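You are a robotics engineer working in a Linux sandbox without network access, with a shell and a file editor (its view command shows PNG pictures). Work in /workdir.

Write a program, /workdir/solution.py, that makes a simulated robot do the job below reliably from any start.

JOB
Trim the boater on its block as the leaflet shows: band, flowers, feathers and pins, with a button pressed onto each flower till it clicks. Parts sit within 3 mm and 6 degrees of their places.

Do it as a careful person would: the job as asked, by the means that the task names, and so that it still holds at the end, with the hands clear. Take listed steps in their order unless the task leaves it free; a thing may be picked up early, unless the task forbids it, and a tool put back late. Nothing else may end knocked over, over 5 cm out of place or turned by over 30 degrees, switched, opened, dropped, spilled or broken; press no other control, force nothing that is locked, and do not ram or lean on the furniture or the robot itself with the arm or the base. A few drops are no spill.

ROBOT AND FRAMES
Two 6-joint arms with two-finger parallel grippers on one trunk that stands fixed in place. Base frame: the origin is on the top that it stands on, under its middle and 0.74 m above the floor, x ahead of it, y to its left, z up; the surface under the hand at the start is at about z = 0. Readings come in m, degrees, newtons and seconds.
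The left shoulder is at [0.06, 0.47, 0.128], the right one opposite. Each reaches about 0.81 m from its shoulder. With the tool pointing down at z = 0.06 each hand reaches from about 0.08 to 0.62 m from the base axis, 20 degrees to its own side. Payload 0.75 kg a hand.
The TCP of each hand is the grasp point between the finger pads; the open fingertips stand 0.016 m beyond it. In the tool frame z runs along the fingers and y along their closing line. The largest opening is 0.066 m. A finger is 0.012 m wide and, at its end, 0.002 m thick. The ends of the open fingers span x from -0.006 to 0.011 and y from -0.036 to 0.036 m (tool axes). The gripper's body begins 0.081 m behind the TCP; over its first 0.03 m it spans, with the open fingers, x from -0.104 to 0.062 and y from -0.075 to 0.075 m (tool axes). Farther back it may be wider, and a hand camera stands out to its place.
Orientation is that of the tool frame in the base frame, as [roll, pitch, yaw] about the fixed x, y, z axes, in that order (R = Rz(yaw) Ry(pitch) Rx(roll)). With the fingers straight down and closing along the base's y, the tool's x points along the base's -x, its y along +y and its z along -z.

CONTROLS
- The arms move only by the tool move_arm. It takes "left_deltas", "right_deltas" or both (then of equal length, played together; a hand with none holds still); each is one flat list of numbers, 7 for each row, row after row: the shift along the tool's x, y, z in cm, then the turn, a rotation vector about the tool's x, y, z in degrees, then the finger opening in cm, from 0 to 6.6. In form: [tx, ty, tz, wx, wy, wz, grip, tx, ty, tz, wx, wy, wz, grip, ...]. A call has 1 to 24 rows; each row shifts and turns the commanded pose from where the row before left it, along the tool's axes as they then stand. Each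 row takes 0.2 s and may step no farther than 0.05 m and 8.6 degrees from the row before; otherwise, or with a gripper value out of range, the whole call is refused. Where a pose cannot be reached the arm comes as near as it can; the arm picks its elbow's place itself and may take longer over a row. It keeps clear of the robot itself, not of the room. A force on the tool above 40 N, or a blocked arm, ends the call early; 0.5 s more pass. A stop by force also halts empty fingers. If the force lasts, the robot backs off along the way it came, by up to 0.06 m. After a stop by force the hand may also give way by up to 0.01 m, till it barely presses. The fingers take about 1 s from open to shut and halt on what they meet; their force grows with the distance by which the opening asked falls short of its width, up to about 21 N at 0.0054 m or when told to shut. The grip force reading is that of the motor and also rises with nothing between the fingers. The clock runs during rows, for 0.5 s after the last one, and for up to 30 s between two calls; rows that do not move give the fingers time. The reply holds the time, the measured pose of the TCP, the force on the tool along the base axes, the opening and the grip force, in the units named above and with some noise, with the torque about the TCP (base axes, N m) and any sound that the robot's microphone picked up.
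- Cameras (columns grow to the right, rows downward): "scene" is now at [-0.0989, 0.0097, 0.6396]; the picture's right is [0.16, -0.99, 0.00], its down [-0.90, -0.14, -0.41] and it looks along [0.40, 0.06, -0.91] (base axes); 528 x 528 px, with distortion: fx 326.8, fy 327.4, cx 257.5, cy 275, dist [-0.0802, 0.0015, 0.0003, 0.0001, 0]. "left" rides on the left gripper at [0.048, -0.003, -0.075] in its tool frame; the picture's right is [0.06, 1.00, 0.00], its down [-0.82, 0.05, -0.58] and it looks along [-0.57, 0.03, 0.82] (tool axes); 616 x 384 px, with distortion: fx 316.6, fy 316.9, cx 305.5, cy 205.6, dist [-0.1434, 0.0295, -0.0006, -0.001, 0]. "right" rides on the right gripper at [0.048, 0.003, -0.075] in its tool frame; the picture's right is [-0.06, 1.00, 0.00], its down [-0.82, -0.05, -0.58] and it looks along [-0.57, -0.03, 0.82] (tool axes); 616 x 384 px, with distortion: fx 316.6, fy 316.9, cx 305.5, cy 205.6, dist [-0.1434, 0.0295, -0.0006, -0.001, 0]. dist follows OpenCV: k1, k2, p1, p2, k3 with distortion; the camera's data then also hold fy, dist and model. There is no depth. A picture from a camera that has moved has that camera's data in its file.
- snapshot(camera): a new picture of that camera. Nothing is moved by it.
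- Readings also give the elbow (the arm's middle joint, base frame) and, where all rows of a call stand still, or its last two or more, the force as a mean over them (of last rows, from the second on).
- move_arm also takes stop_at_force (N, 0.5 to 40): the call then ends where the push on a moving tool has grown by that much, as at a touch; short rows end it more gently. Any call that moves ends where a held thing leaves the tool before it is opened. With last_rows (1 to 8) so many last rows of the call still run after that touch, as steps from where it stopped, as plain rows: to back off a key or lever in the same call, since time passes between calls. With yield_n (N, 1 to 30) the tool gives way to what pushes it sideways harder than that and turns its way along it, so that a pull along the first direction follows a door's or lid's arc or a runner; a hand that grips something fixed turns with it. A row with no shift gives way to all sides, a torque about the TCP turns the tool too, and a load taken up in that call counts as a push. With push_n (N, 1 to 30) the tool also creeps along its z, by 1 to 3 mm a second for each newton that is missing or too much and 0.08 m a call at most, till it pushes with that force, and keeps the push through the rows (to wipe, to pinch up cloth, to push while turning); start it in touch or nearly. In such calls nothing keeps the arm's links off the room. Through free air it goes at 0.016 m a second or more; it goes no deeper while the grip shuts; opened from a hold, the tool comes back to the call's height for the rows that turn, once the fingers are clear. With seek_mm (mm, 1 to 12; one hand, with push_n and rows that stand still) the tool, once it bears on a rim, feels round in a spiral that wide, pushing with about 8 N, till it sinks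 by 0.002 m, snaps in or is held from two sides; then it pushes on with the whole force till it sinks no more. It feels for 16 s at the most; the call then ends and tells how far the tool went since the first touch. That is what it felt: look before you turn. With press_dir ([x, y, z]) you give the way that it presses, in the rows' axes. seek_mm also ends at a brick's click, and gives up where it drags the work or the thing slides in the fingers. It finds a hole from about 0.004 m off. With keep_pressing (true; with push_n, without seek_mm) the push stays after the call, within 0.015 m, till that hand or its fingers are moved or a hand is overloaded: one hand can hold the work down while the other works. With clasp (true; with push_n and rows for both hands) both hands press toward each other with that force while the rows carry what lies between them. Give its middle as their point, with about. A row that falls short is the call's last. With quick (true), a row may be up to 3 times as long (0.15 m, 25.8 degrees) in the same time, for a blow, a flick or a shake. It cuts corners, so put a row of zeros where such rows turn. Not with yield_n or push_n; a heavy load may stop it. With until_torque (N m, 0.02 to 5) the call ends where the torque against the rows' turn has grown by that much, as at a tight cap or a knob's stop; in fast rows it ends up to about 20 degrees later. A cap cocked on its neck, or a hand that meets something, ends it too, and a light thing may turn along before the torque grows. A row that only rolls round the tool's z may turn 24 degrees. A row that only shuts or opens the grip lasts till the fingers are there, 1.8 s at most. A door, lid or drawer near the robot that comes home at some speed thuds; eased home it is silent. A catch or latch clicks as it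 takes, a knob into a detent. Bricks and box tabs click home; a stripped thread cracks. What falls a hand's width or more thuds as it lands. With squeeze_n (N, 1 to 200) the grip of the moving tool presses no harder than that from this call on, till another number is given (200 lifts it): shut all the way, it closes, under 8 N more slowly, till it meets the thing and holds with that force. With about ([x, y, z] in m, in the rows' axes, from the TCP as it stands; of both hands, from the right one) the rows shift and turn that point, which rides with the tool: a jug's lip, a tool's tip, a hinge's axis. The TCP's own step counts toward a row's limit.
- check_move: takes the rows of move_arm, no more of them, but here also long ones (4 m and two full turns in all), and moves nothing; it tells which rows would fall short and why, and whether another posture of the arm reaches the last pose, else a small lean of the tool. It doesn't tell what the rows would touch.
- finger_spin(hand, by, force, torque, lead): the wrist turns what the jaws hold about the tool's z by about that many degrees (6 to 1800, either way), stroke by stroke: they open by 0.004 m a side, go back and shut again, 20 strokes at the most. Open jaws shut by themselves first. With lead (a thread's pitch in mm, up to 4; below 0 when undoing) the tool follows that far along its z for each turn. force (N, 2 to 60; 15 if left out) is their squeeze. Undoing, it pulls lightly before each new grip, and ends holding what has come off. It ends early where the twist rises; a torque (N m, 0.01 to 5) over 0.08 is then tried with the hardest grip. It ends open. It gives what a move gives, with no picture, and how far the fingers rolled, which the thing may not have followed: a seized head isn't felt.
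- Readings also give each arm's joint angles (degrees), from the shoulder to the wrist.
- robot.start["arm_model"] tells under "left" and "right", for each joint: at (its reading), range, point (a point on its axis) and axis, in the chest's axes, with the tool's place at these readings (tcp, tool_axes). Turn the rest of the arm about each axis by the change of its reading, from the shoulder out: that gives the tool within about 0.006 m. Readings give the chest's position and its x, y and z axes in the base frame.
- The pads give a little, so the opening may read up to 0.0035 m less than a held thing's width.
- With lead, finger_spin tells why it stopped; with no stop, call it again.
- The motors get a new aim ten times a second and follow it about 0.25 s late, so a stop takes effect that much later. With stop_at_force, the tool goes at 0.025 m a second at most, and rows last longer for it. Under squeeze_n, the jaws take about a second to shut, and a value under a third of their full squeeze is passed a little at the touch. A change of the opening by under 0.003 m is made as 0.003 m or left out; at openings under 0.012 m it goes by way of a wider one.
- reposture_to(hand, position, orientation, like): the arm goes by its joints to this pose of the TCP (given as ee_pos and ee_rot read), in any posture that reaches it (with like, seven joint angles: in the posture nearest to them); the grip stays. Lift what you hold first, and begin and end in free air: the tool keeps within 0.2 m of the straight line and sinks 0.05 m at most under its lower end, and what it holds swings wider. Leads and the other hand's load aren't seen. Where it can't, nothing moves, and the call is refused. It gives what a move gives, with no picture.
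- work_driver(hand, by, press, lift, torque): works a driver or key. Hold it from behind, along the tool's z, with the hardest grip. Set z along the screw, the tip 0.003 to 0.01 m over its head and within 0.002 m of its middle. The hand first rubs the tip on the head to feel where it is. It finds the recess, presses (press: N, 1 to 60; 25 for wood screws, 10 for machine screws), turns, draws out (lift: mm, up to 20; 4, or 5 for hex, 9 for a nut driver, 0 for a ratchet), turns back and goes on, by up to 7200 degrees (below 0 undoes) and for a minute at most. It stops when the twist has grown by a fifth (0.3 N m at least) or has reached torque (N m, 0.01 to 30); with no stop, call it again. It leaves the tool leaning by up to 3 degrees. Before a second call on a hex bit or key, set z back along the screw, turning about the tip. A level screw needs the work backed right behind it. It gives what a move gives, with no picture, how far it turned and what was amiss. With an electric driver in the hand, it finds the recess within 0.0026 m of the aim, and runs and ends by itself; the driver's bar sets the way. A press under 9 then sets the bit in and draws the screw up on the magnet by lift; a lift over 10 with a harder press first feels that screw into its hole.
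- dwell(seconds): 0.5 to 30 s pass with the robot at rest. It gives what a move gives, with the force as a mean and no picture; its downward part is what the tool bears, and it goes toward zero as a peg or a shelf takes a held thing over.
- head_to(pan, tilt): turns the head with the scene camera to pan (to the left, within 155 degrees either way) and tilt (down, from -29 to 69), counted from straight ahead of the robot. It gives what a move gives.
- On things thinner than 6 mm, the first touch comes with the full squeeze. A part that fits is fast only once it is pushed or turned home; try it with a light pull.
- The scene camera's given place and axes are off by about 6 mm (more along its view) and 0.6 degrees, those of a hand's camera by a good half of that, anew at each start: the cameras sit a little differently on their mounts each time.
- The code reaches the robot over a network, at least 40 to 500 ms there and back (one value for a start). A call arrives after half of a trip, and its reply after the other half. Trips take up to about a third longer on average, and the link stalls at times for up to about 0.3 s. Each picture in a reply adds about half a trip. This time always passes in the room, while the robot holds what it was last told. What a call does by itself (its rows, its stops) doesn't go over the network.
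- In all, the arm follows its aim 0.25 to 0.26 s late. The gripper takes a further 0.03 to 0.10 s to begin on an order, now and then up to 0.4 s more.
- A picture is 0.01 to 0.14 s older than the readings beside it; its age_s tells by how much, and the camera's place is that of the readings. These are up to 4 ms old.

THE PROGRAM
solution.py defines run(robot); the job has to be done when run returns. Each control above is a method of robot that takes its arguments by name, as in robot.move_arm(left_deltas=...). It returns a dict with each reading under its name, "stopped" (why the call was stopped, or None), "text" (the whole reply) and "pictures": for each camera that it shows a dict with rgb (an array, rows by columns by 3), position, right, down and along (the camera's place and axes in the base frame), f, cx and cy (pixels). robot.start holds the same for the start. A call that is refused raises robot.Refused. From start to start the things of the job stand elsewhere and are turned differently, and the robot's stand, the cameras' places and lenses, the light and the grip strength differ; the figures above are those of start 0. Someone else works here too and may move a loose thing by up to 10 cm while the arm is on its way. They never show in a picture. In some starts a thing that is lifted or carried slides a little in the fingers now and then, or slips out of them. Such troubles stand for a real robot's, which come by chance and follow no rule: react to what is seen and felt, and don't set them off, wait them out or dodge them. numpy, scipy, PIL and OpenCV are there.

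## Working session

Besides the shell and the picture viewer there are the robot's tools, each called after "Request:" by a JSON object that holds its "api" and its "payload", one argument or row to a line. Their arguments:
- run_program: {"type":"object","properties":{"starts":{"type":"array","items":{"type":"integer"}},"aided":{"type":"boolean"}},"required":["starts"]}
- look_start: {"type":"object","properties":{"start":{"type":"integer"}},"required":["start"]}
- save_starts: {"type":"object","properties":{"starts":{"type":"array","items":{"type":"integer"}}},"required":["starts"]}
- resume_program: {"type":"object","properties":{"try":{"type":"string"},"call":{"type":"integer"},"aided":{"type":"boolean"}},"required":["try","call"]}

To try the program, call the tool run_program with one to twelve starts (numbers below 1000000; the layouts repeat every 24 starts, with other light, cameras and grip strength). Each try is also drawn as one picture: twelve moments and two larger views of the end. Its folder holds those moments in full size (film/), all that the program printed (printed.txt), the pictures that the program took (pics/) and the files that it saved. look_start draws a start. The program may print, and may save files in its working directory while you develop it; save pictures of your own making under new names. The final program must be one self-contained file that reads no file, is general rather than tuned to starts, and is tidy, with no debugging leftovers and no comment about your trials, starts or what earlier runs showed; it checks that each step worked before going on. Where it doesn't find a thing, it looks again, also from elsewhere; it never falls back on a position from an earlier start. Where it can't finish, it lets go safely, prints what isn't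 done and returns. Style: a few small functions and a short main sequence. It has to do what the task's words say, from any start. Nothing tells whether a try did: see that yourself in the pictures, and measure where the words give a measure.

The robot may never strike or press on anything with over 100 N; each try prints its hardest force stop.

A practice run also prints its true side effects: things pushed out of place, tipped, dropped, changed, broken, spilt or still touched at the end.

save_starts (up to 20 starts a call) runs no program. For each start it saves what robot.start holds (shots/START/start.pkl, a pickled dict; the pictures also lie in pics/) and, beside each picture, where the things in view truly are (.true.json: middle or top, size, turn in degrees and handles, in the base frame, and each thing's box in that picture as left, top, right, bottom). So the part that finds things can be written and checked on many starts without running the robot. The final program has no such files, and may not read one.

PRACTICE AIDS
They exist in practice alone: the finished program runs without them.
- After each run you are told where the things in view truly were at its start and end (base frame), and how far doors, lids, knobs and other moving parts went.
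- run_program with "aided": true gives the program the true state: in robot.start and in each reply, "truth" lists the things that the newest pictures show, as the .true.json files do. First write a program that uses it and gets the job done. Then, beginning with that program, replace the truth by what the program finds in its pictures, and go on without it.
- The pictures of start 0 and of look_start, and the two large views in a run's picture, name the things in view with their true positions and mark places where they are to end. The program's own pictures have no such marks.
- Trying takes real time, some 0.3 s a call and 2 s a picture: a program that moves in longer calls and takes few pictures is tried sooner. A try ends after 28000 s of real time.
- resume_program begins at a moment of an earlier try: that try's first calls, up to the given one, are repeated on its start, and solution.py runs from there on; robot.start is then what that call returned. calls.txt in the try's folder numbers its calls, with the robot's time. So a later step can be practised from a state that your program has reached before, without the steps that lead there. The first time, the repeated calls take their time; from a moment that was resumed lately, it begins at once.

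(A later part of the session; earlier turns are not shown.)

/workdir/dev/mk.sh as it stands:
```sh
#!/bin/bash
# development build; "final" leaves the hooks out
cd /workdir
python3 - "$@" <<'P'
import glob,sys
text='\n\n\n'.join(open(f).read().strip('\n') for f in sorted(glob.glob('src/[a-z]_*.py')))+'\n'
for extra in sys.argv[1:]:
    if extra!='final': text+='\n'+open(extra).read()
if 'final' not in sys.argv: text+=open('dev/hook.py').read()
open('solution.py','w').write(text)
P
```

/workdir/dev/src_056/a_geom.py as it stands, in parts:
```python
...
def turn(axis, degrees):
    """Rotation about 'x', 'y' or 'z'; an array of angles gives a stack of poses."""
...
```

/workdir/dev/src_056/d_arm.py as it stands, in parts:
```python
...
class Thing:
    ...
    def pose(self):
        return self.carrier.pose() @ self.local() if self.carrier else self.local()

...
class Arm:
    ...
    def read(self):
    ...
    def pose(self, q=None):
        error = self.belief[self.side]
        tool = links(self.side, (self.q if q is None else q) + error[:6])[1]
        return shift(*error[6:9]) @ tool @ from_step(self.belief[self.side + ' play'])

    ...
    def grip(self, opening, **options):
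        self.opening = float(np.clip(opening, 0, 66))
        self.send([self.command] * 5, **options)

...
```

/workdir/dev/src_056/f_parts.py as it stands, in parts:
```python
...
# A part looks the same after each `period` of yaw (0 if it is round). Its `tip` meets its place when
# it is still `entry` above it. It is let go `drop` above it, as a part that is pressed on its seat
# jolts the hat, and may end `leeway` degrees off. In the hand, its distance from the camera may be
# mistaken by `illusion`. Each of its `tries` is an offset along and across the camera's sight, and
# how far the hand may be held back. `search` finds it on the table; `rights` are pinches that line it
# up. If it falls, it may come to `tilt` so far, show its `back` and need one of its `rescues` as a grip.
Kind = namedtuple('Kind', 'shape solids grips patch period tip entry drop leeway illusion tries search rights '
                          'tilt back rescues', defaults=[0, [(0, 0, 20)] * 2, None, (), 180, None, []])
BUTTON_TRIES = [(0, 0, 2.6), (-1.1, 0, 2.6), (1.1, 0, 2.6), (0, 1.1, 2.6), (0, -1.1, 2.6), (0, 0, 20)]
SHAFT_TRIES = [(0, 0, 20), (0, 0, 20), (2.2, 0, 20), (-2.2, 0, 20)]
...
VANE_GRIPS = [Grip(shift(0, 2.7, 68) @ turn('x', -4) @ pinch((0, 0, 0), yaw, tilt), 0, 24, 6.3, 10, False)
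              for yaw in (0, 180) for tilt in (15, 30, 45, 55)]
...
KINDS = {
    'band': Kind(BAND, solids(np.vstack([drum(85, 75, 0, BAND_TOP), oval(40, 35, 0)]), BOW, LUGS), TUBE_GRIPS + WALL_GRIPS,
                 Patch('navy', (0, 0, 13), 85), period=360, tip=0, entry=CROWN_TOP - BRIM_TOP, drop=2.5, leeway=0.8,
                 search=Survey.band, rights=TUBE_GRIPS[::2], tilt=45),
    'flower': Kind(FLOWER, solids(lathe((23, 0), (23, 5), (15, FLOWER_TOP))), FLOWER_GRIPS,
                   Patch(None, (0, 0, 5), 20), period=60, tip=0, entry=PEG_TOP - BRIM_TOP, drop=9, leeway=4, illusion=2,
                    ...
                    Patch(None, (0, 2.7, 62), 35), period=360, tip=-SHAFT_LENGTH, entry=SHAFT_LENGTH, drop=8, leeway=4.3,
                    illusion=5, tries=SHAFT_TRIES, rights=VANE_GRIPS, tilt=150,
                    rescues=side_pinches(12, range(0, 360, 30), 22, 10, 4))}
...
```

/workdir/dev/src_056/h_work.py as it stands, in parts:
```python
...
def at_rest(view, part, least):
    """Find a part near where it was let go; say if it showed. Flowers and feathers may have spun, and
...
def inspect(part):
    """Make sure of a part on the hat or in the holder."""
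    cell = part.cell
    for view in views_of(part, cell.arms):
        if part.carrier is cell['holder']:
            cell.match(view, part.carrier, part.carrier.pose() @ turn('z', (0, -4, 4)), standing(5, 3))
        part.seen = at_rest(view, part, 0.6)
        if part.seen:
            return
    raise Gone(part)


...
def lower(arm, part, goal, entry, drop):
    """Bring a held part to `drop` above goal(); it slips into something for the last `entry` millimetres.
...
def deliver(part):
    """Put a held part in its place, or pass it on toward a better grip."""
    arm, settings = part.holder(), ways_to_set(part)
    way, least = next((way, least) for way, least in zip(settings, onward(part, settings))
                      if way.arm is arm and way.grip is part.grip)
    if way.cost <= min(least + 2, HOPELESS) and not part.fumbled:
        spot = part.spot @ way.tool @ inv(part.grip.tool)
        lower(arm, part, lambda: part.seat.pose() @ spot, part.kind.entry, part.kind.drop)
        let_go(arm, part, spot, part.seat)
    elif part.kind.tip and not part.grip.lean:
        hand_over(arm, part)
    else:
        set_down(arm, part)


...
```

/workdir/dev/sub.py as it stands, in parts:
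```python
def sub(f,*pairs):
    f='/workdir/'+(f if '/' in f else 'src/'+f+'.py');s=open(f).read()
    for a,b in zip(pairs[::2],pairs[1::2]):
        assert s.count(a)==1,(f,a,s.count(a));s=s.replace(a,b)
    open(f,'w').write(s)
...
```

```bash
cd /workdir && cat src/a_geom.py src/c_shapes.py
```

```text
"""Trim a boater as its leaflet shows: band, flowers, press buttons, pins, feathers.

Lengths are in millimetres, angles in degrees, poses are 4 x 4 matrices. The arms' readings
are some degrees off, so every picture is used to refine one joint estimate of the arms' errors
and of the parts' poses, by laying the parts' known outlines on the edges in the picture.
"""
from collections import namedtuple
from contextlib import suppress
from functools import partial
from operator import itemgetter

import cv2
import numpy as np
from scipy.spatial import ConvexHull
from scipy.spatial.transform import Rotation

norm = np.linalg.norm
inv = np.linalg.inv
rng = np.random.default_rng(0)


# ---------------------------------------------------------------- geometry

def shift(x=0.0, y=0.0, z=0.0):
    T = np.eye(4)
    T[:3, 3] = x, y, z
    return T


def turn(axis, degrees):
    """Rotation about 'x', 'y' or 'z'; an array of angles gives a stack of poses."""
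    i, j = {'x': (1, 2), 'y': (2, 0), 'z': (0, 1)}[axis]
    a = np.radians(degrees)
    T = np.tile(np.eye(4), np.shape(a) + (1, 1))
    T[..., i, i] = T[..., j, j] = np.cos(a)
    T[..., j, i], T[..., i, j] = np.sin(a), -np.sin(a)
    return T


def from_step(step):
    """Pose from a shift and a rotation vector."""
    T = shift(*step[:3])
    T[:3, :3] = cv2.Rodrigues(np.radians(step[3:]).astype(float))[0]
    return T


def to_step(T):
    return np.r_[T[:3, 3], Rotation.from_matrix(T[:3, :3]).as_rotvec(degrees=True)]


def apply(T, points):
    return np.asarray(points) @ np.swapaxes(T[..., :3, :3], -1, -2) + T[..., None, :3, 3]


def place(T):
    return T[..., :3, 3]


def heading(T):
    return np.degrees(np.arctan2(T[1, 0], T[0, 0]))


def wrap(angle, period=360):
    return (angle + period / 2) % period - period / 2


def hand_pose(point, yaw, tilt=0.0, roll=0.0):
    """Fingers down, then swung by tilt toward yaw; at roll 0 the camera trails behind them."""
    return shift(*point) @ turn('z', yaw) @ turn('y', 180 - tilt) @ turn('z', roll)


# ---------------------------------------------------------------- kinematics

SIDE = {'left': 1, 'right': -1}
JOINT_RANGE = np.array([[-170, 170], [-100, 66], [18, 172], [-170, 170], [12, 122], [-170, 170]])
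JOINT_STOPS = JOINT_RANGE + (-3, 3)
UPPER_ARM, FOREARM, HAND = np.hypot(59.5, 300), 300.0, 200.0


def shoulder(side):
    return shift(60, 470 * SIDE[side], 128)


def links(side, q):
    """Poses of elbow and tool for one set of joint angles or a stack of them."""
    q = np.asarray(q).T
    elbow = (shoulder(side) @ turn('z', q[0]) @ turn('y', q[1]) @ shift(59.5, 0, 300)
             @ turn('y', q[2] - 90))
    wrist = elbow @ shift(FOREARM) @ turn('x', q[3]) @ turn('y', q[4]) @ turn('x', q[5])
    return elbow, wrist @ shift(HAND) @ turn('y', 90)


def joints(side, T):
    """Joint angles for one tool pose or a stack; out of reach they are those of the stretched arm."""
    w = place(T) - HAND * T[..., :3, 2] - place(shoulder(side))
    d, a, b = norm(w, axis=-1), UPPER_ARM, FOREARM
    at_shoulder, at_elbow = np.degrees(np.arccos(np.clip(
        [(a * a + d * d - b * b) / (2 * a * d), (a * a + b * b - d * d) / (2 * a * b)], -1, 1)))
    waist = np.degrees(np.arctan2(w[..., 1], w[..., 0]))
    lift = 78.78 - np.degrees(np.arcsin(w[..., 2] / d)) - at_shoulder
    bend = 191.22 - at_elbow
    M = np.moveaxis(turn('y', 90 - lift - bend) @ turn('z', -waist) @ T @ turn('y', -90), (-2, -1), (0, 1))
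    wrist = np.arctan2([M[1, 0], np.hypot(M[1, 0], M[2, 0]), M[0, 1]], [-M[2, 0], M[0, 0], M[0, 2]])
    return np.stack([waist, lift, bend, *np.degrees(wrist)], -1)


def joint_margin(q):
    return np.minimum(q - JOINT_RANGE[:, 0], JOINT_RANGE[:, 1] - q).min(-1)


# ---------------------------------------------------------------- shapes

def oval(a, b, z, x=0.0, y=0.0):
    t = np.linspace(0, 2 * np.pi, int(10 * np.sqrt(max(a, b))) + 4, endpoint=False)
    return np.c_[x + a * np.cos(t), y + b * np.sin(t), np.full(len(t), z)]


def drum(a, b, bottom, top):
    return np.vstack([oval(a, b, bottom), oval(a, b, top)])


def lathe(*profile, x=0.0, y=0.0):
    """A round piece from pairs of radius and height."""
    return np.vstack([oval(r, r, z, x, y) for r, z in profile])


def block(x, y, z, pitch=1e3):
    """A grid of points that fills the box with these ranges."""
    axes = [np.linspace(a, b, int(abs(b - a) / pitch) + 2) for a, b in (x, y, z)]
    return np.unique(np.stack(np.meshgrid(*axes), -1).reshape(-1, 3), axis=0)


def petals(at, radius, turned, *heights):
    angles = np.radians(np.arange(0, 360, 60) + turned)
    return [oval(0.85 * at, 0.85 * at, heights[0])] + [
        lathe(*((radius, z) for z in heights), x=at * np.cos(a), y=at * np.sin(a)) for a in angles]


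def vane(*stations):
    """A stretch of a feather, from pairs of half width and height; it curves toward y."""
    return np.array([(x - 0.1, 2.3 + (z - 25) / 71 + ((z - 25) / 40.3) ** 2 + y, z + x / 39)
                     for w, z in stations for x in (w, -w) for y in (0.8, -0.8)])


def rib(*heights):
    return np.vstack([oval(0.85, 0.85, z, 0, ((z - 30) / 33.3) ** 2 - 0.3) for z in heights])


def squashed(shape, direction, ratio):
    S = np.eye(3) + (ratio - 1) * np.outer(direction, direction)
    return [layer._replace(pieces=[piece @ S for piece in layer.pieces]) for layer in shape]


class Solid:
    """A convex obstacle, the hull of some points."""

    def __init__(self, points):
        faces = np.unique(ConvexHull(points).equations[:, :3].round(1), axis=0)
        normals = np.vstack([faces, np.delete(block((-1, 1), (-1, 1), (-1, 1), 2), 13, 0)])
        self.points, self.normals = points, normals / norm(normals, axis=1, keepdims=True)
        self.offsets = (points @ self.normals.T).max(0)
        self.middle = (points.min(0) + points.max(0)) / 2
        self.radius = norm(points - self.middle, axis=1).max()

    def distance(self, points):
        return (points @ self.normals.T - self.offsets).max(-1)


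def solids(*clouds):
    return [Solid(cloud) for cloud in clouds]


BRIGHT, DARK = (1 / 3,) * 3, (-1 / 3,) * 3
GILT, NAVY = ((0, 0, -1), (0.7, 0, -0.7)), np.array([DARK, (-0.3, -0.5, 0.8)])

# The hat's frame lies on the table, x away from the robot. Each flower's colour names its peg.
BRIM_TOP, PEG_TOP, CROWN_TOP = 25.0, 44.3, 88.0
PEGS = {'red': (-60.6, 88.3), 'yellow': (-95.7, 34.2), 'pink': (-95.7, -34.2), 'blue': (-60.6, -88.3)}
CROWN = np.vstack([oval(70, 80, BRIM_TOP), oval(68, 78, 82), oval(65, 75, CROWN_TOP)])
HAT_SOLIDS = solids(drum(127, 137, 21, BRIM_TOP - 1), drum(115, 125, 0, 21), CROWN,
                    *(lathe((3, BRIM_TOP), (3, PEG_TOP), x=x, y=y) for x, y in PEGS.values()))

# The band's x points at its bow. Pins and feathers have their origin where they rest on a rim.
BAND_TOP = 26.0
BOW_TUBES, PLAIN_TUBES = ([(x, y, BAND_TOP) for y in (19, -19)] for x in (94.5, -94.5))
BOW, LUGS = block((82, 108), (-33, 33), (0, BAND_TOP)), block((-101, -82), (-25, 25), (0, BAND_TOP))
WALL, KNOT = np.vstack([oval(83, 73, z)[::3] for z in (3, 13, 23)]), block((90, 104), (-28, 28), (8, 22), 10)
WING = np.array([(x, y, 13 + z * side) for side in (1, -1)
                 for x, y, z in ((101, 4, 5.4), (106, 4, 5.4), (107.7, 30.8, 12.4), (100.8, 33.9, 12.2))])
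BAND = [Layer(DARK, [oval(3.85, 3.85, z, x, y) for x, y, z in BOW_TUBES + PLAIN_TUBES]),
        Layer(ANY, [oval(5.6, 5.6, z, x, y) for x, y, z in BOW_TUBES + PLAIN_TUBES]),
        Layer(ANY, [lathe((5.6, 0.2), (5.6, z - 1), x=x, y=y) for x, y, z in PLAIN_TUBES]),
        Layer((1, -1, -0.5), [WING, WING * (1, -1, 1), block((100, 108.2), (-4.2, 4.2), (7, 19))]),
        Layer(HIDES, [BOW]),
        Layer(-NAVY, [oval(81.5, 71.45, BAND_TOP + 0.1), oval(81.5, 71.45, 0.7)], hole=True, round=True),
        Layer(NAVY, [drum(84.45, 74.2, 0.7, BAND_TOP + 0.1)], round=True)]
FLOWER_TOP, BUTTON_TOP = 11.0, 14.0
FLOWER = [Layer(DARK, [oval(3.1, 3.1, FLOWER_TOP)]), Layer(ANY, petals(10.2, 5.6, 0, FLOWER_TOP)),
          Layer(ANY, petals(13.7, 8, 30, 8.1)), Layer(ANY, petals(14.8, 8.6, 0, 4, 0))]
FLOWER_BACK = [Layer(DARK, [oval(3.1, 3.1, 0)]), FLOWER[3], FLOWER[2]]
FLOWER_FACE = lathe((8, 11), (12, 11), (16, 8), (20, 4))
BUTTON = [Layer(GILT, [lathe((8.3, 0), (8.7, 4), (8.85, 8), (8, 11), (5, 13.4), (1, BUTTON_TOP))], round=True)]
BUTTON_BACK = [Layer(DARK, [oval(3.2, 3.2, 0)], round=True), Layer(ANY, [oval(8.3, 8.3, 0)], round=True), *BUTTON]
SHAFT_LENGTH = 21.0
SHAFT = lathe((1, -SHAFT_LENGTH), (2, -18), (2, 0))
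PEARL = lathe(*((7.4 * np.cos(t), 33.2 + 8.4 * np.sin(t)) for t in np.linspace(-1.4, 1.4, 11)))
PIN = [Layer(ANY, [PEARL]), Layer(GILT, [lathe((2.9, 0), (2.9, 28)), lathe((4.9, 0), (4.9, 2.6))]),
       Layer(ANY, [SHAFT])]
FERRULE = lathe((5.1, 0), (5.1, 19.8), (2.5, 24.2))
VANE = [vane((1.7, 24.6), (5.1, 31), (8.4, 37), (12, 49), (13.1, 62)),
        vane((13.1, 62), (10.9, 78), (6.3, 93), (1.6, 103))]
RIB = Layer(BRIGHT, [rib(24, 42, 60), rib(60, 78, 95)])
PLUMES = {colour: [RIB, Layer(DARK, [FERRULE]), Layer((tint, np.divide(DARK, 2)), VANE), Layer(ANY, [SHAFT])]
          for colour, tint in (('green', (-0.5, 1, -0.5)), ('purple', (0.5, -1, 0.5)))}

# The holder's x points from its feathers to its pins.
HOLDER_TOP = 28.0
HOLES = {'green feather': -75, 'purple feather': -25, 'first pin': 25, 'second pin': 75}
HOLDER_BLOCK = block((-100, 100), (-25, 25), (0, HOLDER_TOP))
HOLDER = [Layer(((1.5, -1, -0.5), np.divide(BRIGHT, 2)), [HOLDER_BLOCK])]

# A leaflet stands on an easel, whose frame lies at the board's foot; the board leans toward x.
EASEL_WIDTH, EASEL_DEPTH = 420.0, 193.0
BOARD = apply(turn('y', 30), block((-2, 2), (-210, 210), (0, 306)))
FOOT = block((0, EASEL_DEPTH), (-210, 210), (0, 3))
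RIBS = [np.array([[x, y + dy, z] for x, z in ((0, 0), (185, 0), (110, 190)) for dy in (-4, 4)]) for y in (-127, 127)]
EASEL = [Layer(ANY, [BOARD, FOOT])]
EASEL_SOLIDS = solids(np.vstack([BOARD, apply(turn('y', 30), block((24, 24), (-210, 210), (14, 250)))]), FOOT, *RIBS)


def hat_shape(bare_pegs):
    pegs = [lathe((2.4, BRIM_TOP), (2.4, PEG_TOP - 2.4), (1.7, PEG_TOP - 0.7), (0.3, PEG_TOP), x=x, y=y)
            for x, y in bare_pegs]
    return [Layer(HIDES, [CROWN]), Layer(GILT, pegs), Layer((1, 0, 0), [oval(125.1, 135, BRIM_TOP)], round=True)]


# The gripper in the tool's frame. A finger's y counts outward from its pad.
PADS = shift(3, 0, 10)
FINGER_TIP = np.array([[13.9, 16.7, -16], [8.14, 0.13, 16.4], [-1.85, -0.12, 15.3], [-13.4, 3.1, -16]])
FINGER_ROOT = np.array([FINGER_TIP[0], FINGER_TIP[3], [14, 0, -16], [18, 24, -30], [18, 48, -30],
                        [25, 48, -60], [25, 0, -60], [-24, 3, -45], [-24, 48, -45]])
FINGER_SLICES = [block((np.interp(z, (-80, -16, 16), (-25, -13.5, -2.5)), np.interp(z, (-80, -16, 16), (25, 14, 8.5))),
                       (0, np.interp(z, (-80, -30, -16, 16), (26, 24, 17, 2))), (z, z), 14)
                 for z in (16, 8, 0, -8, -16, -28, -42, -58, -74)]
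FINGER = np.vstack(FINGER_SLICES)
HOUSING = [block((-32, 32), (-75, 75), (-111, -81), 26), block((-104, -32), (-38, 38), (-140, -96), 26),
           block((35, 64), (-22, 22), (-110, -66), 23), block((-35, 35), (-35, 35), (-230, -140), 46)]
FINGER_SOLIDS, HAND_SOLIDS = solids(np.vstack(FINGER_SLICES[:5]), np.vstack(FINGER_SLICES[4:])), solids(*HOUSING)
FOREARM_SOLIDS = solids(block((-40, 340), (-40, 40), (-40, 40)))
UPPER_ARM_SOLIDS = solids(block((-100, 0), (-40, 40), (-300, 40)))
STAND_SOLIDS = solids(drum(48, 48, 0, 30), block((-28, 28), (-28, 28), (0, 700)), block((-130, 0), (-30, 30), (500, 700)), *(
    piece + [60, y, 0] for y in (470, -470) for piece in (drum(103, 103, 0, 125), drum(55, 55, 0, 190))))


def finger_frames(width):
    return [np.diag([1.0, sign, 1, 1]) @ shift(0, width / 2) for sign in (1, -1)]


def both_fingers(points, width):
    return [apply(T, points) for T in finger_frames(width)]


def finger_shape(width):
    return [Layer(HIDES, both_fingers(FINGER_ROOT, width)), Layer(DARK, both_fingers(FINGER_TIP, width))]
```

```bash
cd /workdir && cat dev/sub.py && cat dev/hook.py && cat src/d_arm.py
```

```text
def sub(f,*pairs):
    f='/workdir/'+(f if '/' in f else 'src/'+f+'.py');s=open(f).read()
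    for a,b in zip(pairs[::2],pairs[1::2]):
        assert s.count(a)==1,(f,a,s.count(a));s=s.replace(a,b)
    open(f,'w').write(s)
def between(f,a,b,new):
    f='/workdir/'+(f if '/' in f else 'src/'+f+'.py');s=open(f).read();assert s.count(a)==1,a;i=s.index(a);j=s.index(b,i) if b else len(s)
    open(f,'w').write(s[:i]+new+s[j:])

# ======== development hooks
import pickle, os, sys, time as _time, traceback
np.set_printoptions(precision=1, suppress=True, linewidth=200)
LOG=[];SHOTS=[];SPY=None;CELL=None
def say(*a): LOG.append('[%d] '%SPY.n+' '.join(str(x) for x in a))
_print=print
def print(*a): say('PRINT',*a);_print('[%d]'%SPY.n,*a)
class Spy:
    def __init__(s, robot): s.r=robot; s.start=robot.start; s.Refused=robot.Refused; s.log=[]; s.n=0; s.hat=None; s.truth=robot.start.get('truth'); s.last=robot.start
    def __getattr__(s, name):
        f=getattr(s.r,name)
        def call(**kw):
            out=f(**kw); s.n+=1
            if out.get('truth'):
                s.truth=out['truth'];s.hat=([t for t in s.truth if 'boater' in t['name']] or [s.hat])[0]
                if s.hat and s.hat not in s.truth: s.truth=s.truth+[s.hat]
            if 'time' in out: s.last=out
            s.log.append((s.n,name,kw,{k:v for k,v in out.items() if k not in ('pictures','text')}))
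            extra=[l for l in out['text'].split('\n') if not l.startswith(('time','left','right','chest','head','taken','truth','stops so far'))]+[k+': '+str(v) for k,v in out.items() if 'out of reach' in k]
            if out.get('stopped') or (extra and name!='check_move' and name!='snapshot'): say('  !!',name,(out.get('stopped') or '')[:90] or ' | '.join(extra)[:200])
            return out
        return call
def true(t):
    key={'hat':'boater'}.get(t.name,t.name.replace(' flower',' felt') if t.name.endswith('flower') else t.name if 'feather' in t.name else t.name.split()[-1])
    c=[x for x in SPY.truth or [] if (key in x['name'] if key!='pin' else 'hat pin' in x['name'])]
    if t.located(): c.sort(key=lambda x:norm(np.array(x['centre'])*1e3-place(t.pose())))
    return (np.array(c[0]['centre'])*1e3,c[0]['yaw'],c[0]['tilt']) if c else ()
def where(t):
    if not t.located(): return t.name+' ?'
    T=t.pose();return '%s %s yaw %.1f tilt %.1f'%(t.name,place(T),heading(T),np.degrees(np.arccos(min(T[2,2],1))))+(' TRUE %s %s %s'%true(t) if true(t) else '')
def shot(v):
    SHOTS.append(dict(n=SPY.n,side=v.camera.side if v.camera else 'scene',fits=[],cam=v.pose(),covers=v.covers,focus=v.focus,middle=v.middle,dist=v.dist,poses={t.name:t.pose() for t in CELL.things.values() if t.located()},jpg=cv2.imencode('.jpg',v.rgb.astype(np.uint8),[1,97,cv2.IMWRITE_JPEG_SAMPLING_FACTOR,cv2.IMWRITE_JPEG_SAMPLING_FACTOR_444])[1]));v.shot=SHOTS[-1];return v
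def wrap_(owner,name,after):
    f=getattr(owner,name) if owner else globals().get(name)
    if f is None: return
    def g(*a,**k):
        out=f(*a,**k);after(out,*a,**k);return out
    setattr(owner,name,g) if owner else globals().__setitem__(name,g)
wrap_(Arm,'snapshot',lambda v,*a:shot(v));wrap_(Cell,'head_view',lambda v,*a:shot(v))
def _cell(out,c,r):
    global CELL;CELL=c
wrap_(Cell,'__init__',_cell)
_fit=fit
def fit(belief,view,shape,pose,least=0.5,hidden=None):
    T0=inv(view.pose())@pose(); s=_fit(belief,view,shape,pose,least,hidden)
    if hasattr(view,'shot') and least<2:
        view.shot['fits'].append(dict(shape=[tuple(l) for l in shape],before=T0,after=inv(view.pose())@pose(),share=s,least=least,world=pose())); view.shot['cam']=view.pose()
    return s
def fits():
    return ' '.join('%.2f(%.1f)'%(f['share'],norm(place(f['after']-f['before']))) for f in SHOTS[-1]['fits'])
gi=lambda p,g:[k for k,x in enumerate(p.kind.grips+p.kind.rescues) if x is g][0]
wrap_(None,'survey',lambda o,c,v:say('survey',*[t.name.split()[0][:3]+t.name.split()[-1][0]+('(%d,%d)'%tuple(t.pose()[:2,3]) if t.located() else '?') for t in c.things.values() if not t.carrier]))
wrap_(None,'calibrate',lambda o,a:say('calibrated',a.side,[' '.join('%.2f'%f['share'] for f in s['fits']) for s in SHOTS[-3:]],a.belief[a.side]))
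wrap_(None,'glance',lambda o,a,p,*r:say('   glance',a.side[0],fits(),where(p)))
wrap_(None,'check_hold',lambda o,a,p:say('   hold',a.side[0],fits(),where(p),'| in hand',to_step(p.grip.tool@p.local()),'w%.1f'%a.width))
wrap_(None,'at_rest',lambda o,v,p,l:say('   rest',fits(),where(p),'off',to_step(inv(p.goal())@p.pose()) if p.carrier and p.seat.located() else ''))
wrap_(None,'examine',lambda o,p:say(' EXAMINED',where(p)))
wrap_(None,'find_patch',lambda o,v,p,*r:say('  patch',len(v),o))
wrap_(None,'trace',lambda o,v,p:say('  trace',where(p)))
wrap_(None,'identify',lambda o,v,p,pt:say('  recognised %.2f'%o[0],place(o[1]),'tilt %d'%np.degrees(np.arccos(np.clip(o[1][2,2],-1,1)))))
wrap_(None,'inspect',lambda o,p:say(' inspected',p.name,p.sits()))
wrap_(None,'straighten',lambda o,p:say(' straightened',p.name,p.sits()))
wrap_(None,'first_look',lambda o,a,p:say('   first',a.side[0],fits(),where(p)))
wrap_(None,'choose_grip',lambda o,p,r:say('GRIP',p.name,o.arm.side,gi(p,o.grip),'%.1f'%o.cost))
wrap_(None,'choose_meeting',lambda o,a,p:say(' meeting',gi(p,o.grip),'%.1f'%o.cost,place(o.tool),heading(o.tool)))
wrap_(None,'choose_relay',lambda o,a,p:say(' relay',place(o)))
wrap_(None,'close_on',lambda o,a,p,*r:say(' closed %.1f'%a.width,to_step(p.grip.tool@p.local())))
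wrap_(Arm,'descend',lambda o,a,T,*r,**k:say('   descend left %.1f'%o,to_step(inv(T)@a.pose()),SPY.last[a.side+'_wrist_force']))
wrap_(None,'let_go',lambda o,a,p,*r:say(' let go','hat',*true(CELL['hat']),'band',*true(CELL['band'])))
_cc=check_colour
def check_colour(view,f):
    s=Survey(f.cell,view);top=apply(f.pose(), FLOWER_FACE)
    say('   colour',f.name,*['%s %.2f'%(c,s.share(s.like(c,0),top)) for c in PEGS]);_cc(view,f)
wrap_(None,'press',lambda o,p:say(' pressed'))
def judge():
    hat=true(CELL['hat'])
    if not hat: return
    H=shift(*hat[0][:2])@turn('z',hat[1]+90);out=['hat yaw %d'%(hat[1]+90)]
    MID={'band':(4.4,0,13),'flower':(0,0,5.5),'button':(0,0,7),'pin':(0,0,10.3),'feather':(0,1.4,41.5)}
    for p in CELL.things.values():
        if isinstance(p,Part) and p.grip and true(p):
            G=H@(p.spot if p.seat is CELL['hat'] else CELL['band'].spot@p.spot);c,yaw,tilt=true(p)
            d=c-apply(G,[MID[p.name.split()[-1]]])[0];y=wrap(yaw-heading(G),p.kind.period) if p.kind.period else 0
            out.append('%s%s %.0f,%.0f,%.0f y%.0f t%d%s'%(p.name[0],p.name.split()[-1][:2],*d,y,tilt,' BAD' if norm(d)>3 or np.hypot(y,tilt)>6 else ''))
    print(' | '.join(out))
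_run=run
def run(robot):
    global SPY;SPY=spy=Spy(robot);t0=_time.process_time()
    try:
        _run(spy)
        if spy.truth: CELL.snapshot();judge()
    except Exception: print(traceback.format_exc()[-1200:])
    print('calls',spy.n,'pictures',len(SHOTS),'time',spy.last['time'],'cpu %.0f'%(_time.process_time()-t0),'MB',__import__('resource').getrusage(0).ru_maxrss//1024)
    pickle.dump(dict(log=spy.log,shots=SHOTS,start={k:v for k,v in robot.start.items() if k!='pictures'}),open('dump.pk','wb'));open('log.txt','w').write('\n'.join(LOG)+'\n')
# ---------------------------------------------------------------- things and arms

class Trouble(Exception):
    """A step did not work out; it may be tried again."""


FAR = 60.0


def gaps_to(bodies, points):
    """Distance, up to FAR, from points to the nearest of these pairs of pose and solids."""
    flat = points.reshape(-1, 3)
    gaps, squares = np.full(len(flat), FAR), (flat * flat).sum(1)
    for T, pieces in bodies:
        for solid in pieces:
            middle = apply(T, [solid.middle])[0]
            near = np.flatnonzero(squares - flat @ (2 * middle) < (solid.radius + FAR) ** 2 - middle @ middle)
            if len(near):
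                gaps[near] = np.minimum(gaps[near], solid.distance(apply(inv(T), flat[near])))
    return gaps.reshape(points.shape[:-1])


def hides(bodies, view, points):
    """Which of these points of the camera's frame lie behind the bodies."""
    rays = -points / norm(points, axis=1, keepdims=True)
    along = points[:, None] + np.r_[2:30:2, 30:160:6][:, None] * rays[:, None]
    return (gaps_to(bodies, apply(view.pose(), along)) < -0.7).any(1)


def hand_bodies(T, width):
    return [(T, HAND_SOLIDS)] + [(T @ F, FINGER_SOLIDS) for F in finger_frames(width)]


def hand_points(width):
    return np.vstack(HOUSING + both_fingers(FINGER, width))


class Thing:
    """Something with a believed pose: on the table, or riding on a carrier (an arm or a thing)."""

    def __init__(self, cell, name, shape, pieces):
        self.cell, self.belief, self.name, self.shape, self.solids = cell, cell.belief, name, shape, pieces
        self.cloud = np.vstack([s.points[::1 + len(s.points) // 40] for s in pieces])
        self.carrier = self.pivot = self.offset = None
        cell.things[name] = self

    def put(self, T, sigma, carrier=None, pivot=None):
        """Believe it at T in the carrier's frame, give or take sigma about a pivot."""
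        self.carrier, self.pivot = carrier, T if pivot is None else pivot
        self.offset = inv(self.pivot) @ T
        self.belief.fade(self.name, sigma)

    def forget(self):
        self.carrier = self.pivot = None

    def located(self):
        return self.pivot is not None and (not isinstance(self.carrier, Thing) or self.carrier.located())

    def local(self):
        return self.pivot @ from_step(self.belief[self.name]) @ self.offset

    def pose(self):
        return self.carrier.pose() @ self.local() if self.carrier else self.local()

    def look(self, eye):
        """Its shape as it shows from that point of its own frame."""
        return self.shape


FRICTION = np.array([0.08, 0.65, 0.38, 0.1, 0.1, 0.1])      # how far each joint trails its command
STIFFNESS = np.array([43, 280, 230, 10, 37, 10]) * 17.45    # N mm per degree
PLAY = (0.5,) * 3 + (0.1,) * 3                              # what the model of an arm's errors leaves over


class Arm:
    """Moves the true tool pose: it undoes the believed errors of the readings and joint friction."""

    def __init__(self, cell, side):
        self.cell, self.belief, self.side = cell, cell.belief, side
        self.belief.fade(side, (2,) * 6 + (6,) * 3 + (3.5,) * 3 + (0.4,) * 3)
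        self.belief.fade(side + ' play', PLAY)
        self.q = None
        self.read()
        self.command, self.opening = links(side, self.q)[1], 66.0
        self.drag, self.sag = np.zeros(6), np.zeros(6)

    def read(self):
        reply = self.cell.reply
        T = shift(*np.multiply(reply[self.side + '_ee_pos'], 1000))
        T[:3, :3] = Rotation.from_euler('xyz', reply[self.side + '_ee_rot'], degrees=True).as_matrix()
        q = joints(self.side, T)
        if self.q is not None:
            self.belief.fade(self.side + ' play', PLAY, np.exp(-norm(q - self.q) / 40))
        self.q, self.width = q, 1000 * reply[self.side + '_gripper_width']

    def pose(self, q=None):
        error = self.belief[self.side]
        tool = links(self.side, (self.q if q is None else q) + error[:6])[1]
        return shift(*error[6:9]) @ tool @ from_step(self.belief[self.side + ' play'])

    def aim(self, T):
        """The joint readings at which the tool truly has the pose T."""
        error = self.belief[self.side]
        return joints(self.side, shift(*-error[6:9]) @ T @ from_step(-self.belief[self.side + ' play'])) - error[:6]

    def mount(self):
        s = SIDE[self.side]
        return (shift(48, -3 * s, -74.7) @ turn('z', 90 - 3.45 * s) @ turn('x', -35.1)
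                @ from_step(self.belief[self.side][9:]))

    def other(self):
        return next(arm for arm in self.cell.arms if arm is not self)

    def load(self):
        return next((t for t in self.cell.things.values() if t.carrier is self), None)

    def bodies(self):
        elbow = links(self.side, self.q)[0]
        return hand_bodies(self.pose(), self.width) + [(elbow, FOREARM_SOLIDS),
                                                       (elbow @ turn('y', 90 - self.q[2]), UPPER_ARM_SOLIDS)]

    def snapshot(self):
        picture = self.cell.robot.snapshot(camera=self.side)['pictures'][self.side]
        fingers = both_fingers(FINGER_TIP, self.width) + both_fingers(FINGER_ROOT, self.width)
        return View(self, picture, lambda: self.pose() @ self.mount(), [apply(inv(self.mount()), p) for p in fingers])

    def send(self, poses, **options):
        """Command these poses, in rows that the robot accepts; return why it stopped, if it did."""
        rows = []
        for T in poses:
            whole = to_step(inv(self.command) @ T)
            for left in range(int(max(norm(whole[:3]) / 48, norm(whole[3:]) / 8.3)) + 1, 0, -1):
                step = to_step(inv(self.command) @ T) / left
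                self.command = self.command @ from_step(step)
                rows.append([*step[:3] / 10, *step[3:], self.opening / 10])
        for first in range(0, len(rows), 24):
            deltas = [float(v) for row in rows[first:first + 24] for v in row]
            self.cell.note(self.cell.robot.move_arm(**{self.side + '_deltas': deltas}, **options))
            if self.cell.reply['stopped']:
                self.command, self.drag, self.sag = links(self.side, self.q)[1], np.zeros(6), np.zeros(6)
                return self.cell.reply['stopped']
            if any('out of reach' in key for key in self.cell.reply):
                self.rejoin()
                return 'a pose was out of reach'

    def rejoin(self):
        """A row that falls short leaves the commanded pose unknown, so set it anew where the arm is."""
        self.command, self.drag, self.sag = shift(0, 0, 4) @ links(self.side, self.q)[1], np.zeros(6), np.zeros(6)
        angles = Rotation.from_matrix(self.command[:3, :3]).as_euler('xyz', degrees=True)
        self.cell.note(self.cell.robot.reposture_to(
            hand=self.side, position=(place(self.command) / 1000).tolist(), orientation=angles.tolist(),
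            like=list(self.cell.reply[self.side + '_joint angles'])))

    def follow(self, path, push=None, rest=2):
        """Take the joints along a path. In free air, learn from where they come to rest; in touch,
        bear down with `push` newtons, all the way or point by point."""
        poses, before = [], self.q
        tips = place(self.pose(self.q + np.vstack([np.zeros(6), np.eye(6)])) @ PADS)
        strain = np.degrees(tips[0, 2] - tips[1:, 2]) / STIFFNESS
        for q, force in zip(path, np.broadcast_to(push or 0, len(path))):
            self.drag = np.clip(self.drag + (q - before) / 0.2, -1, 1)
            command = q + self.sag + self.drag * FRICTION + force * strain
            poses.append(links(self.side, np.clip(command, *JOINT_STOPS.T))[1])
            before = q
        stop = self.send(poses + poses[-1:] * rest)
        if stop:
            raise Trouble(f'the {self.side} arm was stopped: {stop}')
        if push is None:
            self.sag = np.clip(self.sag + before - self.q, -3, 3)

    def line(self, T, pace=10, **options):
        """Move straight to T, by `pace` millimetres a row."""
        start = self.pose()
        step = to_step(inv(start) @ T)
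        count = int(max(norm(step[:3]) / pace, norm(step[3:]) / 4)) + 1
        self.follow([self.aim(start @ from_step(step * (k + 1) / count)) for k in range(count)], **options)

    def descend(self, T, tip=place(PADS), within=0.6, slack=0.8, stride=8, along=(0, 0, -1), patience=20):
        """Come to T along a downward direction, with the point `tip` of the tool on course. If
        something holds it back by more than `patience`, return the height that is left."""
        goal, along, owed, sag = apply(T, [tip])[0], np.divide(along, -along[2]), 0.0, self.sag
        for _ in range(45):
            at = apply(self.pose(), [tip])[0]
            height = at[2] - goal[2]
            aside = norm((goal - max(height, 0) * along - at)[:2])
            if height < slack and (aside < within or height < -4):
                break
            drop = 0 if height < slack else min(max(height / 2, 3.5), height, stride)
            course = goal - max(height - drop, 0) * along
            askew, slanted = to_step(T @ inv(self.pose()))[3:], T[2, 2] > -0.7
            if aside > 4 or drop > 6 or slanted and norm(askew) > 2.5:
                self.line(shift(*course - goal) @ T, 8)
            else:
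                self.steer(at, course, drop * along, 0 if slanted else askew[2])
            owed = max(0, owed + drop + apply(self.pose(), [tip])[0, 2] - at[2])
            within += 0.1 * (not drop)
            if owed > min(patience, 6 + drop) or (owed > 3 and self.cell.reply[self.side + '_wrist_force'][2] > 15):
                self.sag = sag
                self.line(self.pose(), push=0)
                break
            sag = self.sag if owed < 1 else sag
        return apply(self.pose(), [tip])[0, 2] - goal[2]

    def steer(self, at, course, sink, yaw):
        """Sink a little, and swing the point that is `at` onto its course. The heavy joints stick
        and slip, so they only ever sink, and the swing is left to the wrist."""
        now = self.pose()
        wrist = apply(now, [(0, 0, -HAND)])[0]
        error = course - at - sink - np.cross([0, 0, np.radians(yaw)], at - wrist)
        swing = np.degrees([-error[1], error[0]]) / min((at - wrist)[2], -100)
        self.drag[1:3] *= 1 if sink.any() else 0.7
        self.line(shift(*wrist + sink) @ from_step(0.85 * np.r_[0, 0, 0, swing, yaw]) @ shift(*-wrist) @ now, 3)

    def grip(self, opening, **options):
        self.opening = float(np.clip(opening, 0, 66))
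        self.send([self.command] * 5, **options)

    def points(self, path, width, load=()):
        """For each set of joint angles, points of the hand with its load, and of the forearm's axis."""
        return (apply(self.pose(path), np.vstack([hand_points(width), *load])),
                apply(links(self.side, path)[0], [[x, 0, 0] for x in range(0, 301, 50)]))

    def travel(self, T, gap=20):
        """Go to T through free air, by the joints."""
        held = self.load()
        bodies, load = self.cell.bodies(self, held), [apply(held.local(), held.cloud)] if held else []

        def clearance(path):
            hand, forearm = self.points(path, max(self.width, self.opening), load)
            return np.hstack([gaps_to(bodies, hand), hand[..., 2] - 10, gaps_to(bodies, forearm) - 35]).min(1)

        start, goal = self.q, self.aim(T)
        ends, best, corners = clearance(np.array([start, goal])) - 2, -np.inf, None
        if joint_margin(goal) < -3 or ends[1] < -6:
            raise Trouble(f'the {self.side} arm cannot get there')
        for vias in self.detours(start, goal):
            way = [start, *vias, goal]
            path = np.vstack([self.leg(a, b) for a, b in zip(way, way[1:])])
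            along = np.cumsum(norm(np.diff(place(self.pose(np.vstack([start, path]))), axis=0), axis=1))
            slack = np.clip(np.minimum(along, along[-1] - along) / 70 - 0.5, 0, 1)
            least = np.minimum(np.interp(along, (0, along[-1]), ends) if along[-1] < 70 else
                               np.where(along < along[-1] / 2, *ends), gap)
            spare = (clearance(path) - least - slack * (gap - least)).min()
            if spare > best:
                best, corners = spare, way
            if best > -1:
                break
        if best < -gap / 2:
            raise Trouble(f'the {self.side} arm finds no free way')
        for a, b in zip(corners, corners[1:]):
            path, self.sag = np.vstack([a, self.leg(a, b, 32, 7)]), np.zeros(6)
            self.follow([*path[1:-1], *(b + share * (path[-2] - b) for share in (0.4, 0.12, 0))], rest=3)
        if norm(place(T - self.pose())) > 20:
            raise Trouble(f'the {self.side} arm did not get there')

    def leg(self, a, b, pace=15, swing=5):
        """Joint angles from a to b, so close that the tool steps no farther than pace and swing."""
        poses = links(self.side, np.linspace(a, b, 9))[1]
        steps = np.array([to_step(T) for T in inv(poses[:-1]) @ poses[1:]])
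        count = int(8 * max(norm(steps[:, :3], axis=1).max() / pace, norm(steps[:, 3:], axis=1).max() / swing)) + 1
        return np.linspace(a, b, count + 1)[1:]

    def detours(self, start, goal):
        """Ever wider ways between two postures: straight, over the top, then at random."""
        yield []
        for height in (110, 150, 190, 230):
            yield [self.raised(q, height) for q in (start, goal)]
        for spread in np.linspace(0.2, 1, 60):
            height, back = rng.uniform(100, 260), rng.uniform(0, 0.25) * spread
            middle = start + rng.uniform(0.2, 0.8) * (goal - start) + spread * rng.normal(0, (20, 15, 15, 10, 10, 30))
            yield [self.raised(q, height, back) for q in (start, middle, goal)]

    def raised(self, q, height, back=0.0):
        """A posture with the tool at least that high, drawn in by a share `back` or as the reach demands."""
        T = self.pose(q)
        T[2, 3] = max(T[2, 3], height)
        inward = (place(shoulder(self.side)) - place(T)) * [1, 1, 0]
        options = [self.aim(shift(*share * inward) @ T) for share in back + np.arange(0, 0.4, 0.04)]
        best = next((o for o in options if o[2] > 25), options[-1])
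        best[3:] += 360 * np.round((q - best)[3:] / 360)
        return np.clip(best, *JOINT_RANGE.T)

    def park(self):
        home = hand_pose((200, 490 * SIDE[self.side], 260), 0)
        if norm(place(home - self.pose())) > 30:
            self.travel(home)


class Cell:
    """The robot, its two arms and what is known of the things on the table."""

    def __init__(self, robot):
        self.robot, self.reply, self.belief, self.things = robot, robot.start, Belief(), {}
        self.belief.fade('scene', (5, 5, 8, 0.6, 0.6, 0.6))
        self.arms = [Arm(self, side) for side in SIDE]
        self.room, self.doubts, self.clicks = None, [], 0

    def __getitem__(self, name):
        return self.things[name]

    def note(self, reply):
        self.reply = reply
        heard = str(reply.get('heard'))
        self.clicks += heard.count('snap') + heard.count('click') - heard.count('pop')
        for arm in self.arms:
            arm.read()

    def bodies(self, *skip):
        """Poses and solids of the stand, the things and the arms."""
        return ([(np.eye(4), STAND_SOLIDS)]
                + [(t.pose(), t.solids) for t in self.things.values() if t.located() and t not in skip]
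                + [body for arm in self.arms if arm not in skip for body in arm.bodies()])

    def snapshot(self, pan=0, tilt=60):
        """A picture from the head, with both arms out of the way."""
        for arm in self.arms:
            arm.park()
        if norm(np.subtract(self.reply['head pan, tilt'], (pan, tilt))) > 1:
            self.note(self.robot.head_to(pan=pan, tilt=tilt))
        return self.head_view(self.robot.snapshot(camera='scene')['pictures']['scene'])

    def head_view(self, picture):
        T = shift(*np.multiply(picture['position'], 1000))
        T[:3, :3] = np.transpose([picture['right'], picture['down'], picture['along']])
        return View(None, picture, lambda: T @ from_step(self.belief['scene']))

    def see(self, view, thing, least=0.5):
        """Refine the belief with what a view shows of a thing; return the share that was found."""
        shape = thing.look(place(inv(thing.pose()) @ view.pose()))
        return fit(self.belief, view, shape, thing.pose, least, partial(hides, self.bodies(thing, view.camera), view))

    def match(self, view, thing, guesses, sigma, least=0.5, carrier=None):
        """Put a thing at the guessed pose from which it fits the view best; return the share found."""
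        shares = []
        for T in guesses if len(guesses) > 1 else ():
            thing.put(T, sigma, carrier)
            shares.append(self.see(view, thing, 2))
        thing.put(guesses[np.argmax(shares or [0])], sigma, carrier)
        return self.see(view, thing, least)
```

```bash
cd /workdir && python3 - <<'P'
exec(open('dev/sub.py').read())
sub('f_parts',
"""# it is still `entry` above it. It is let go `drop` above it, as a part that is pressed on its seat
# jolts the hat, and may end `leeway` degrees off. In the hand, its distance from the camera may be
# mistaken by `illusion`. Each of its `tries` is an offset along and across the camera's sight, and
# how far the hand may be held back. `search` finds it on the table; `rights` are pinches that line it
# up. If it falls, it may come to `tilt` so far, show its `back` and need one of its `rescues` as a grip.
Kind = namedtuple('Kind', 'shape solids grips patch period tip entry drop leeway illusion tries search rights '
                          'tilt back rescues', defaults=[0, [(0, 0, 20)] * 2, None, (), 180, None, []])""",
"""# it is still `entry` above it. It is let go `drop` above it, as a part that is pressed on its seat
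# jolts the hat; it settles with a `twist`, and may end `leeway` degrees off. In the hand, its distance
# from the camera may be mistaken by `illusion`. Each of its `tries` is an offset along and across the
# camera's sight, and how far the hand may be held back. `search` finds it on the table; `rights` are
# pinches that line it up. If it falls, it may come to `tilt` so far, show its `back` and need one of
# its `rescues` as a grip.
Kind = namedtuple('Kind', 'shape solids grips patch period tip entry drop leeway twist illusion tries search rights '
                          'tilt back rescues', defaults=[0, 0, [(0, 0, 20)] * 2, None, (), 180, None, []])""",
"illusion=5, tries=SHAFT_TRIES, rights=VANE_GRIPS, tilt=150,","twist=2.5, illusion=5, tries=SHAFT_TRIES, rights=VANE_GRIPS, tilt=150,")
sub('h_work',
"""        lower(arm, part, lambda: part.seat.pose() @ spot, part.kind.entry, part.kind.drop)""",
"""        aim = spot @ turn('z', -part.kind.twist)
        lower(arm, part, lambda: part.seat.pose() @ aim, part.kind.entry, part.kind.drop)""",
"        part.seen = at_rest(view, part, 0.6)\n",
"        part.seen = at_rest(view, part, 0.68 if part.kind is KINDS['feather'] and part.carrier is part.seat else 0.6)\n")
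P
dev/mk.sh && python3 -c "import solution" && echo ok
```

```text
ok
```

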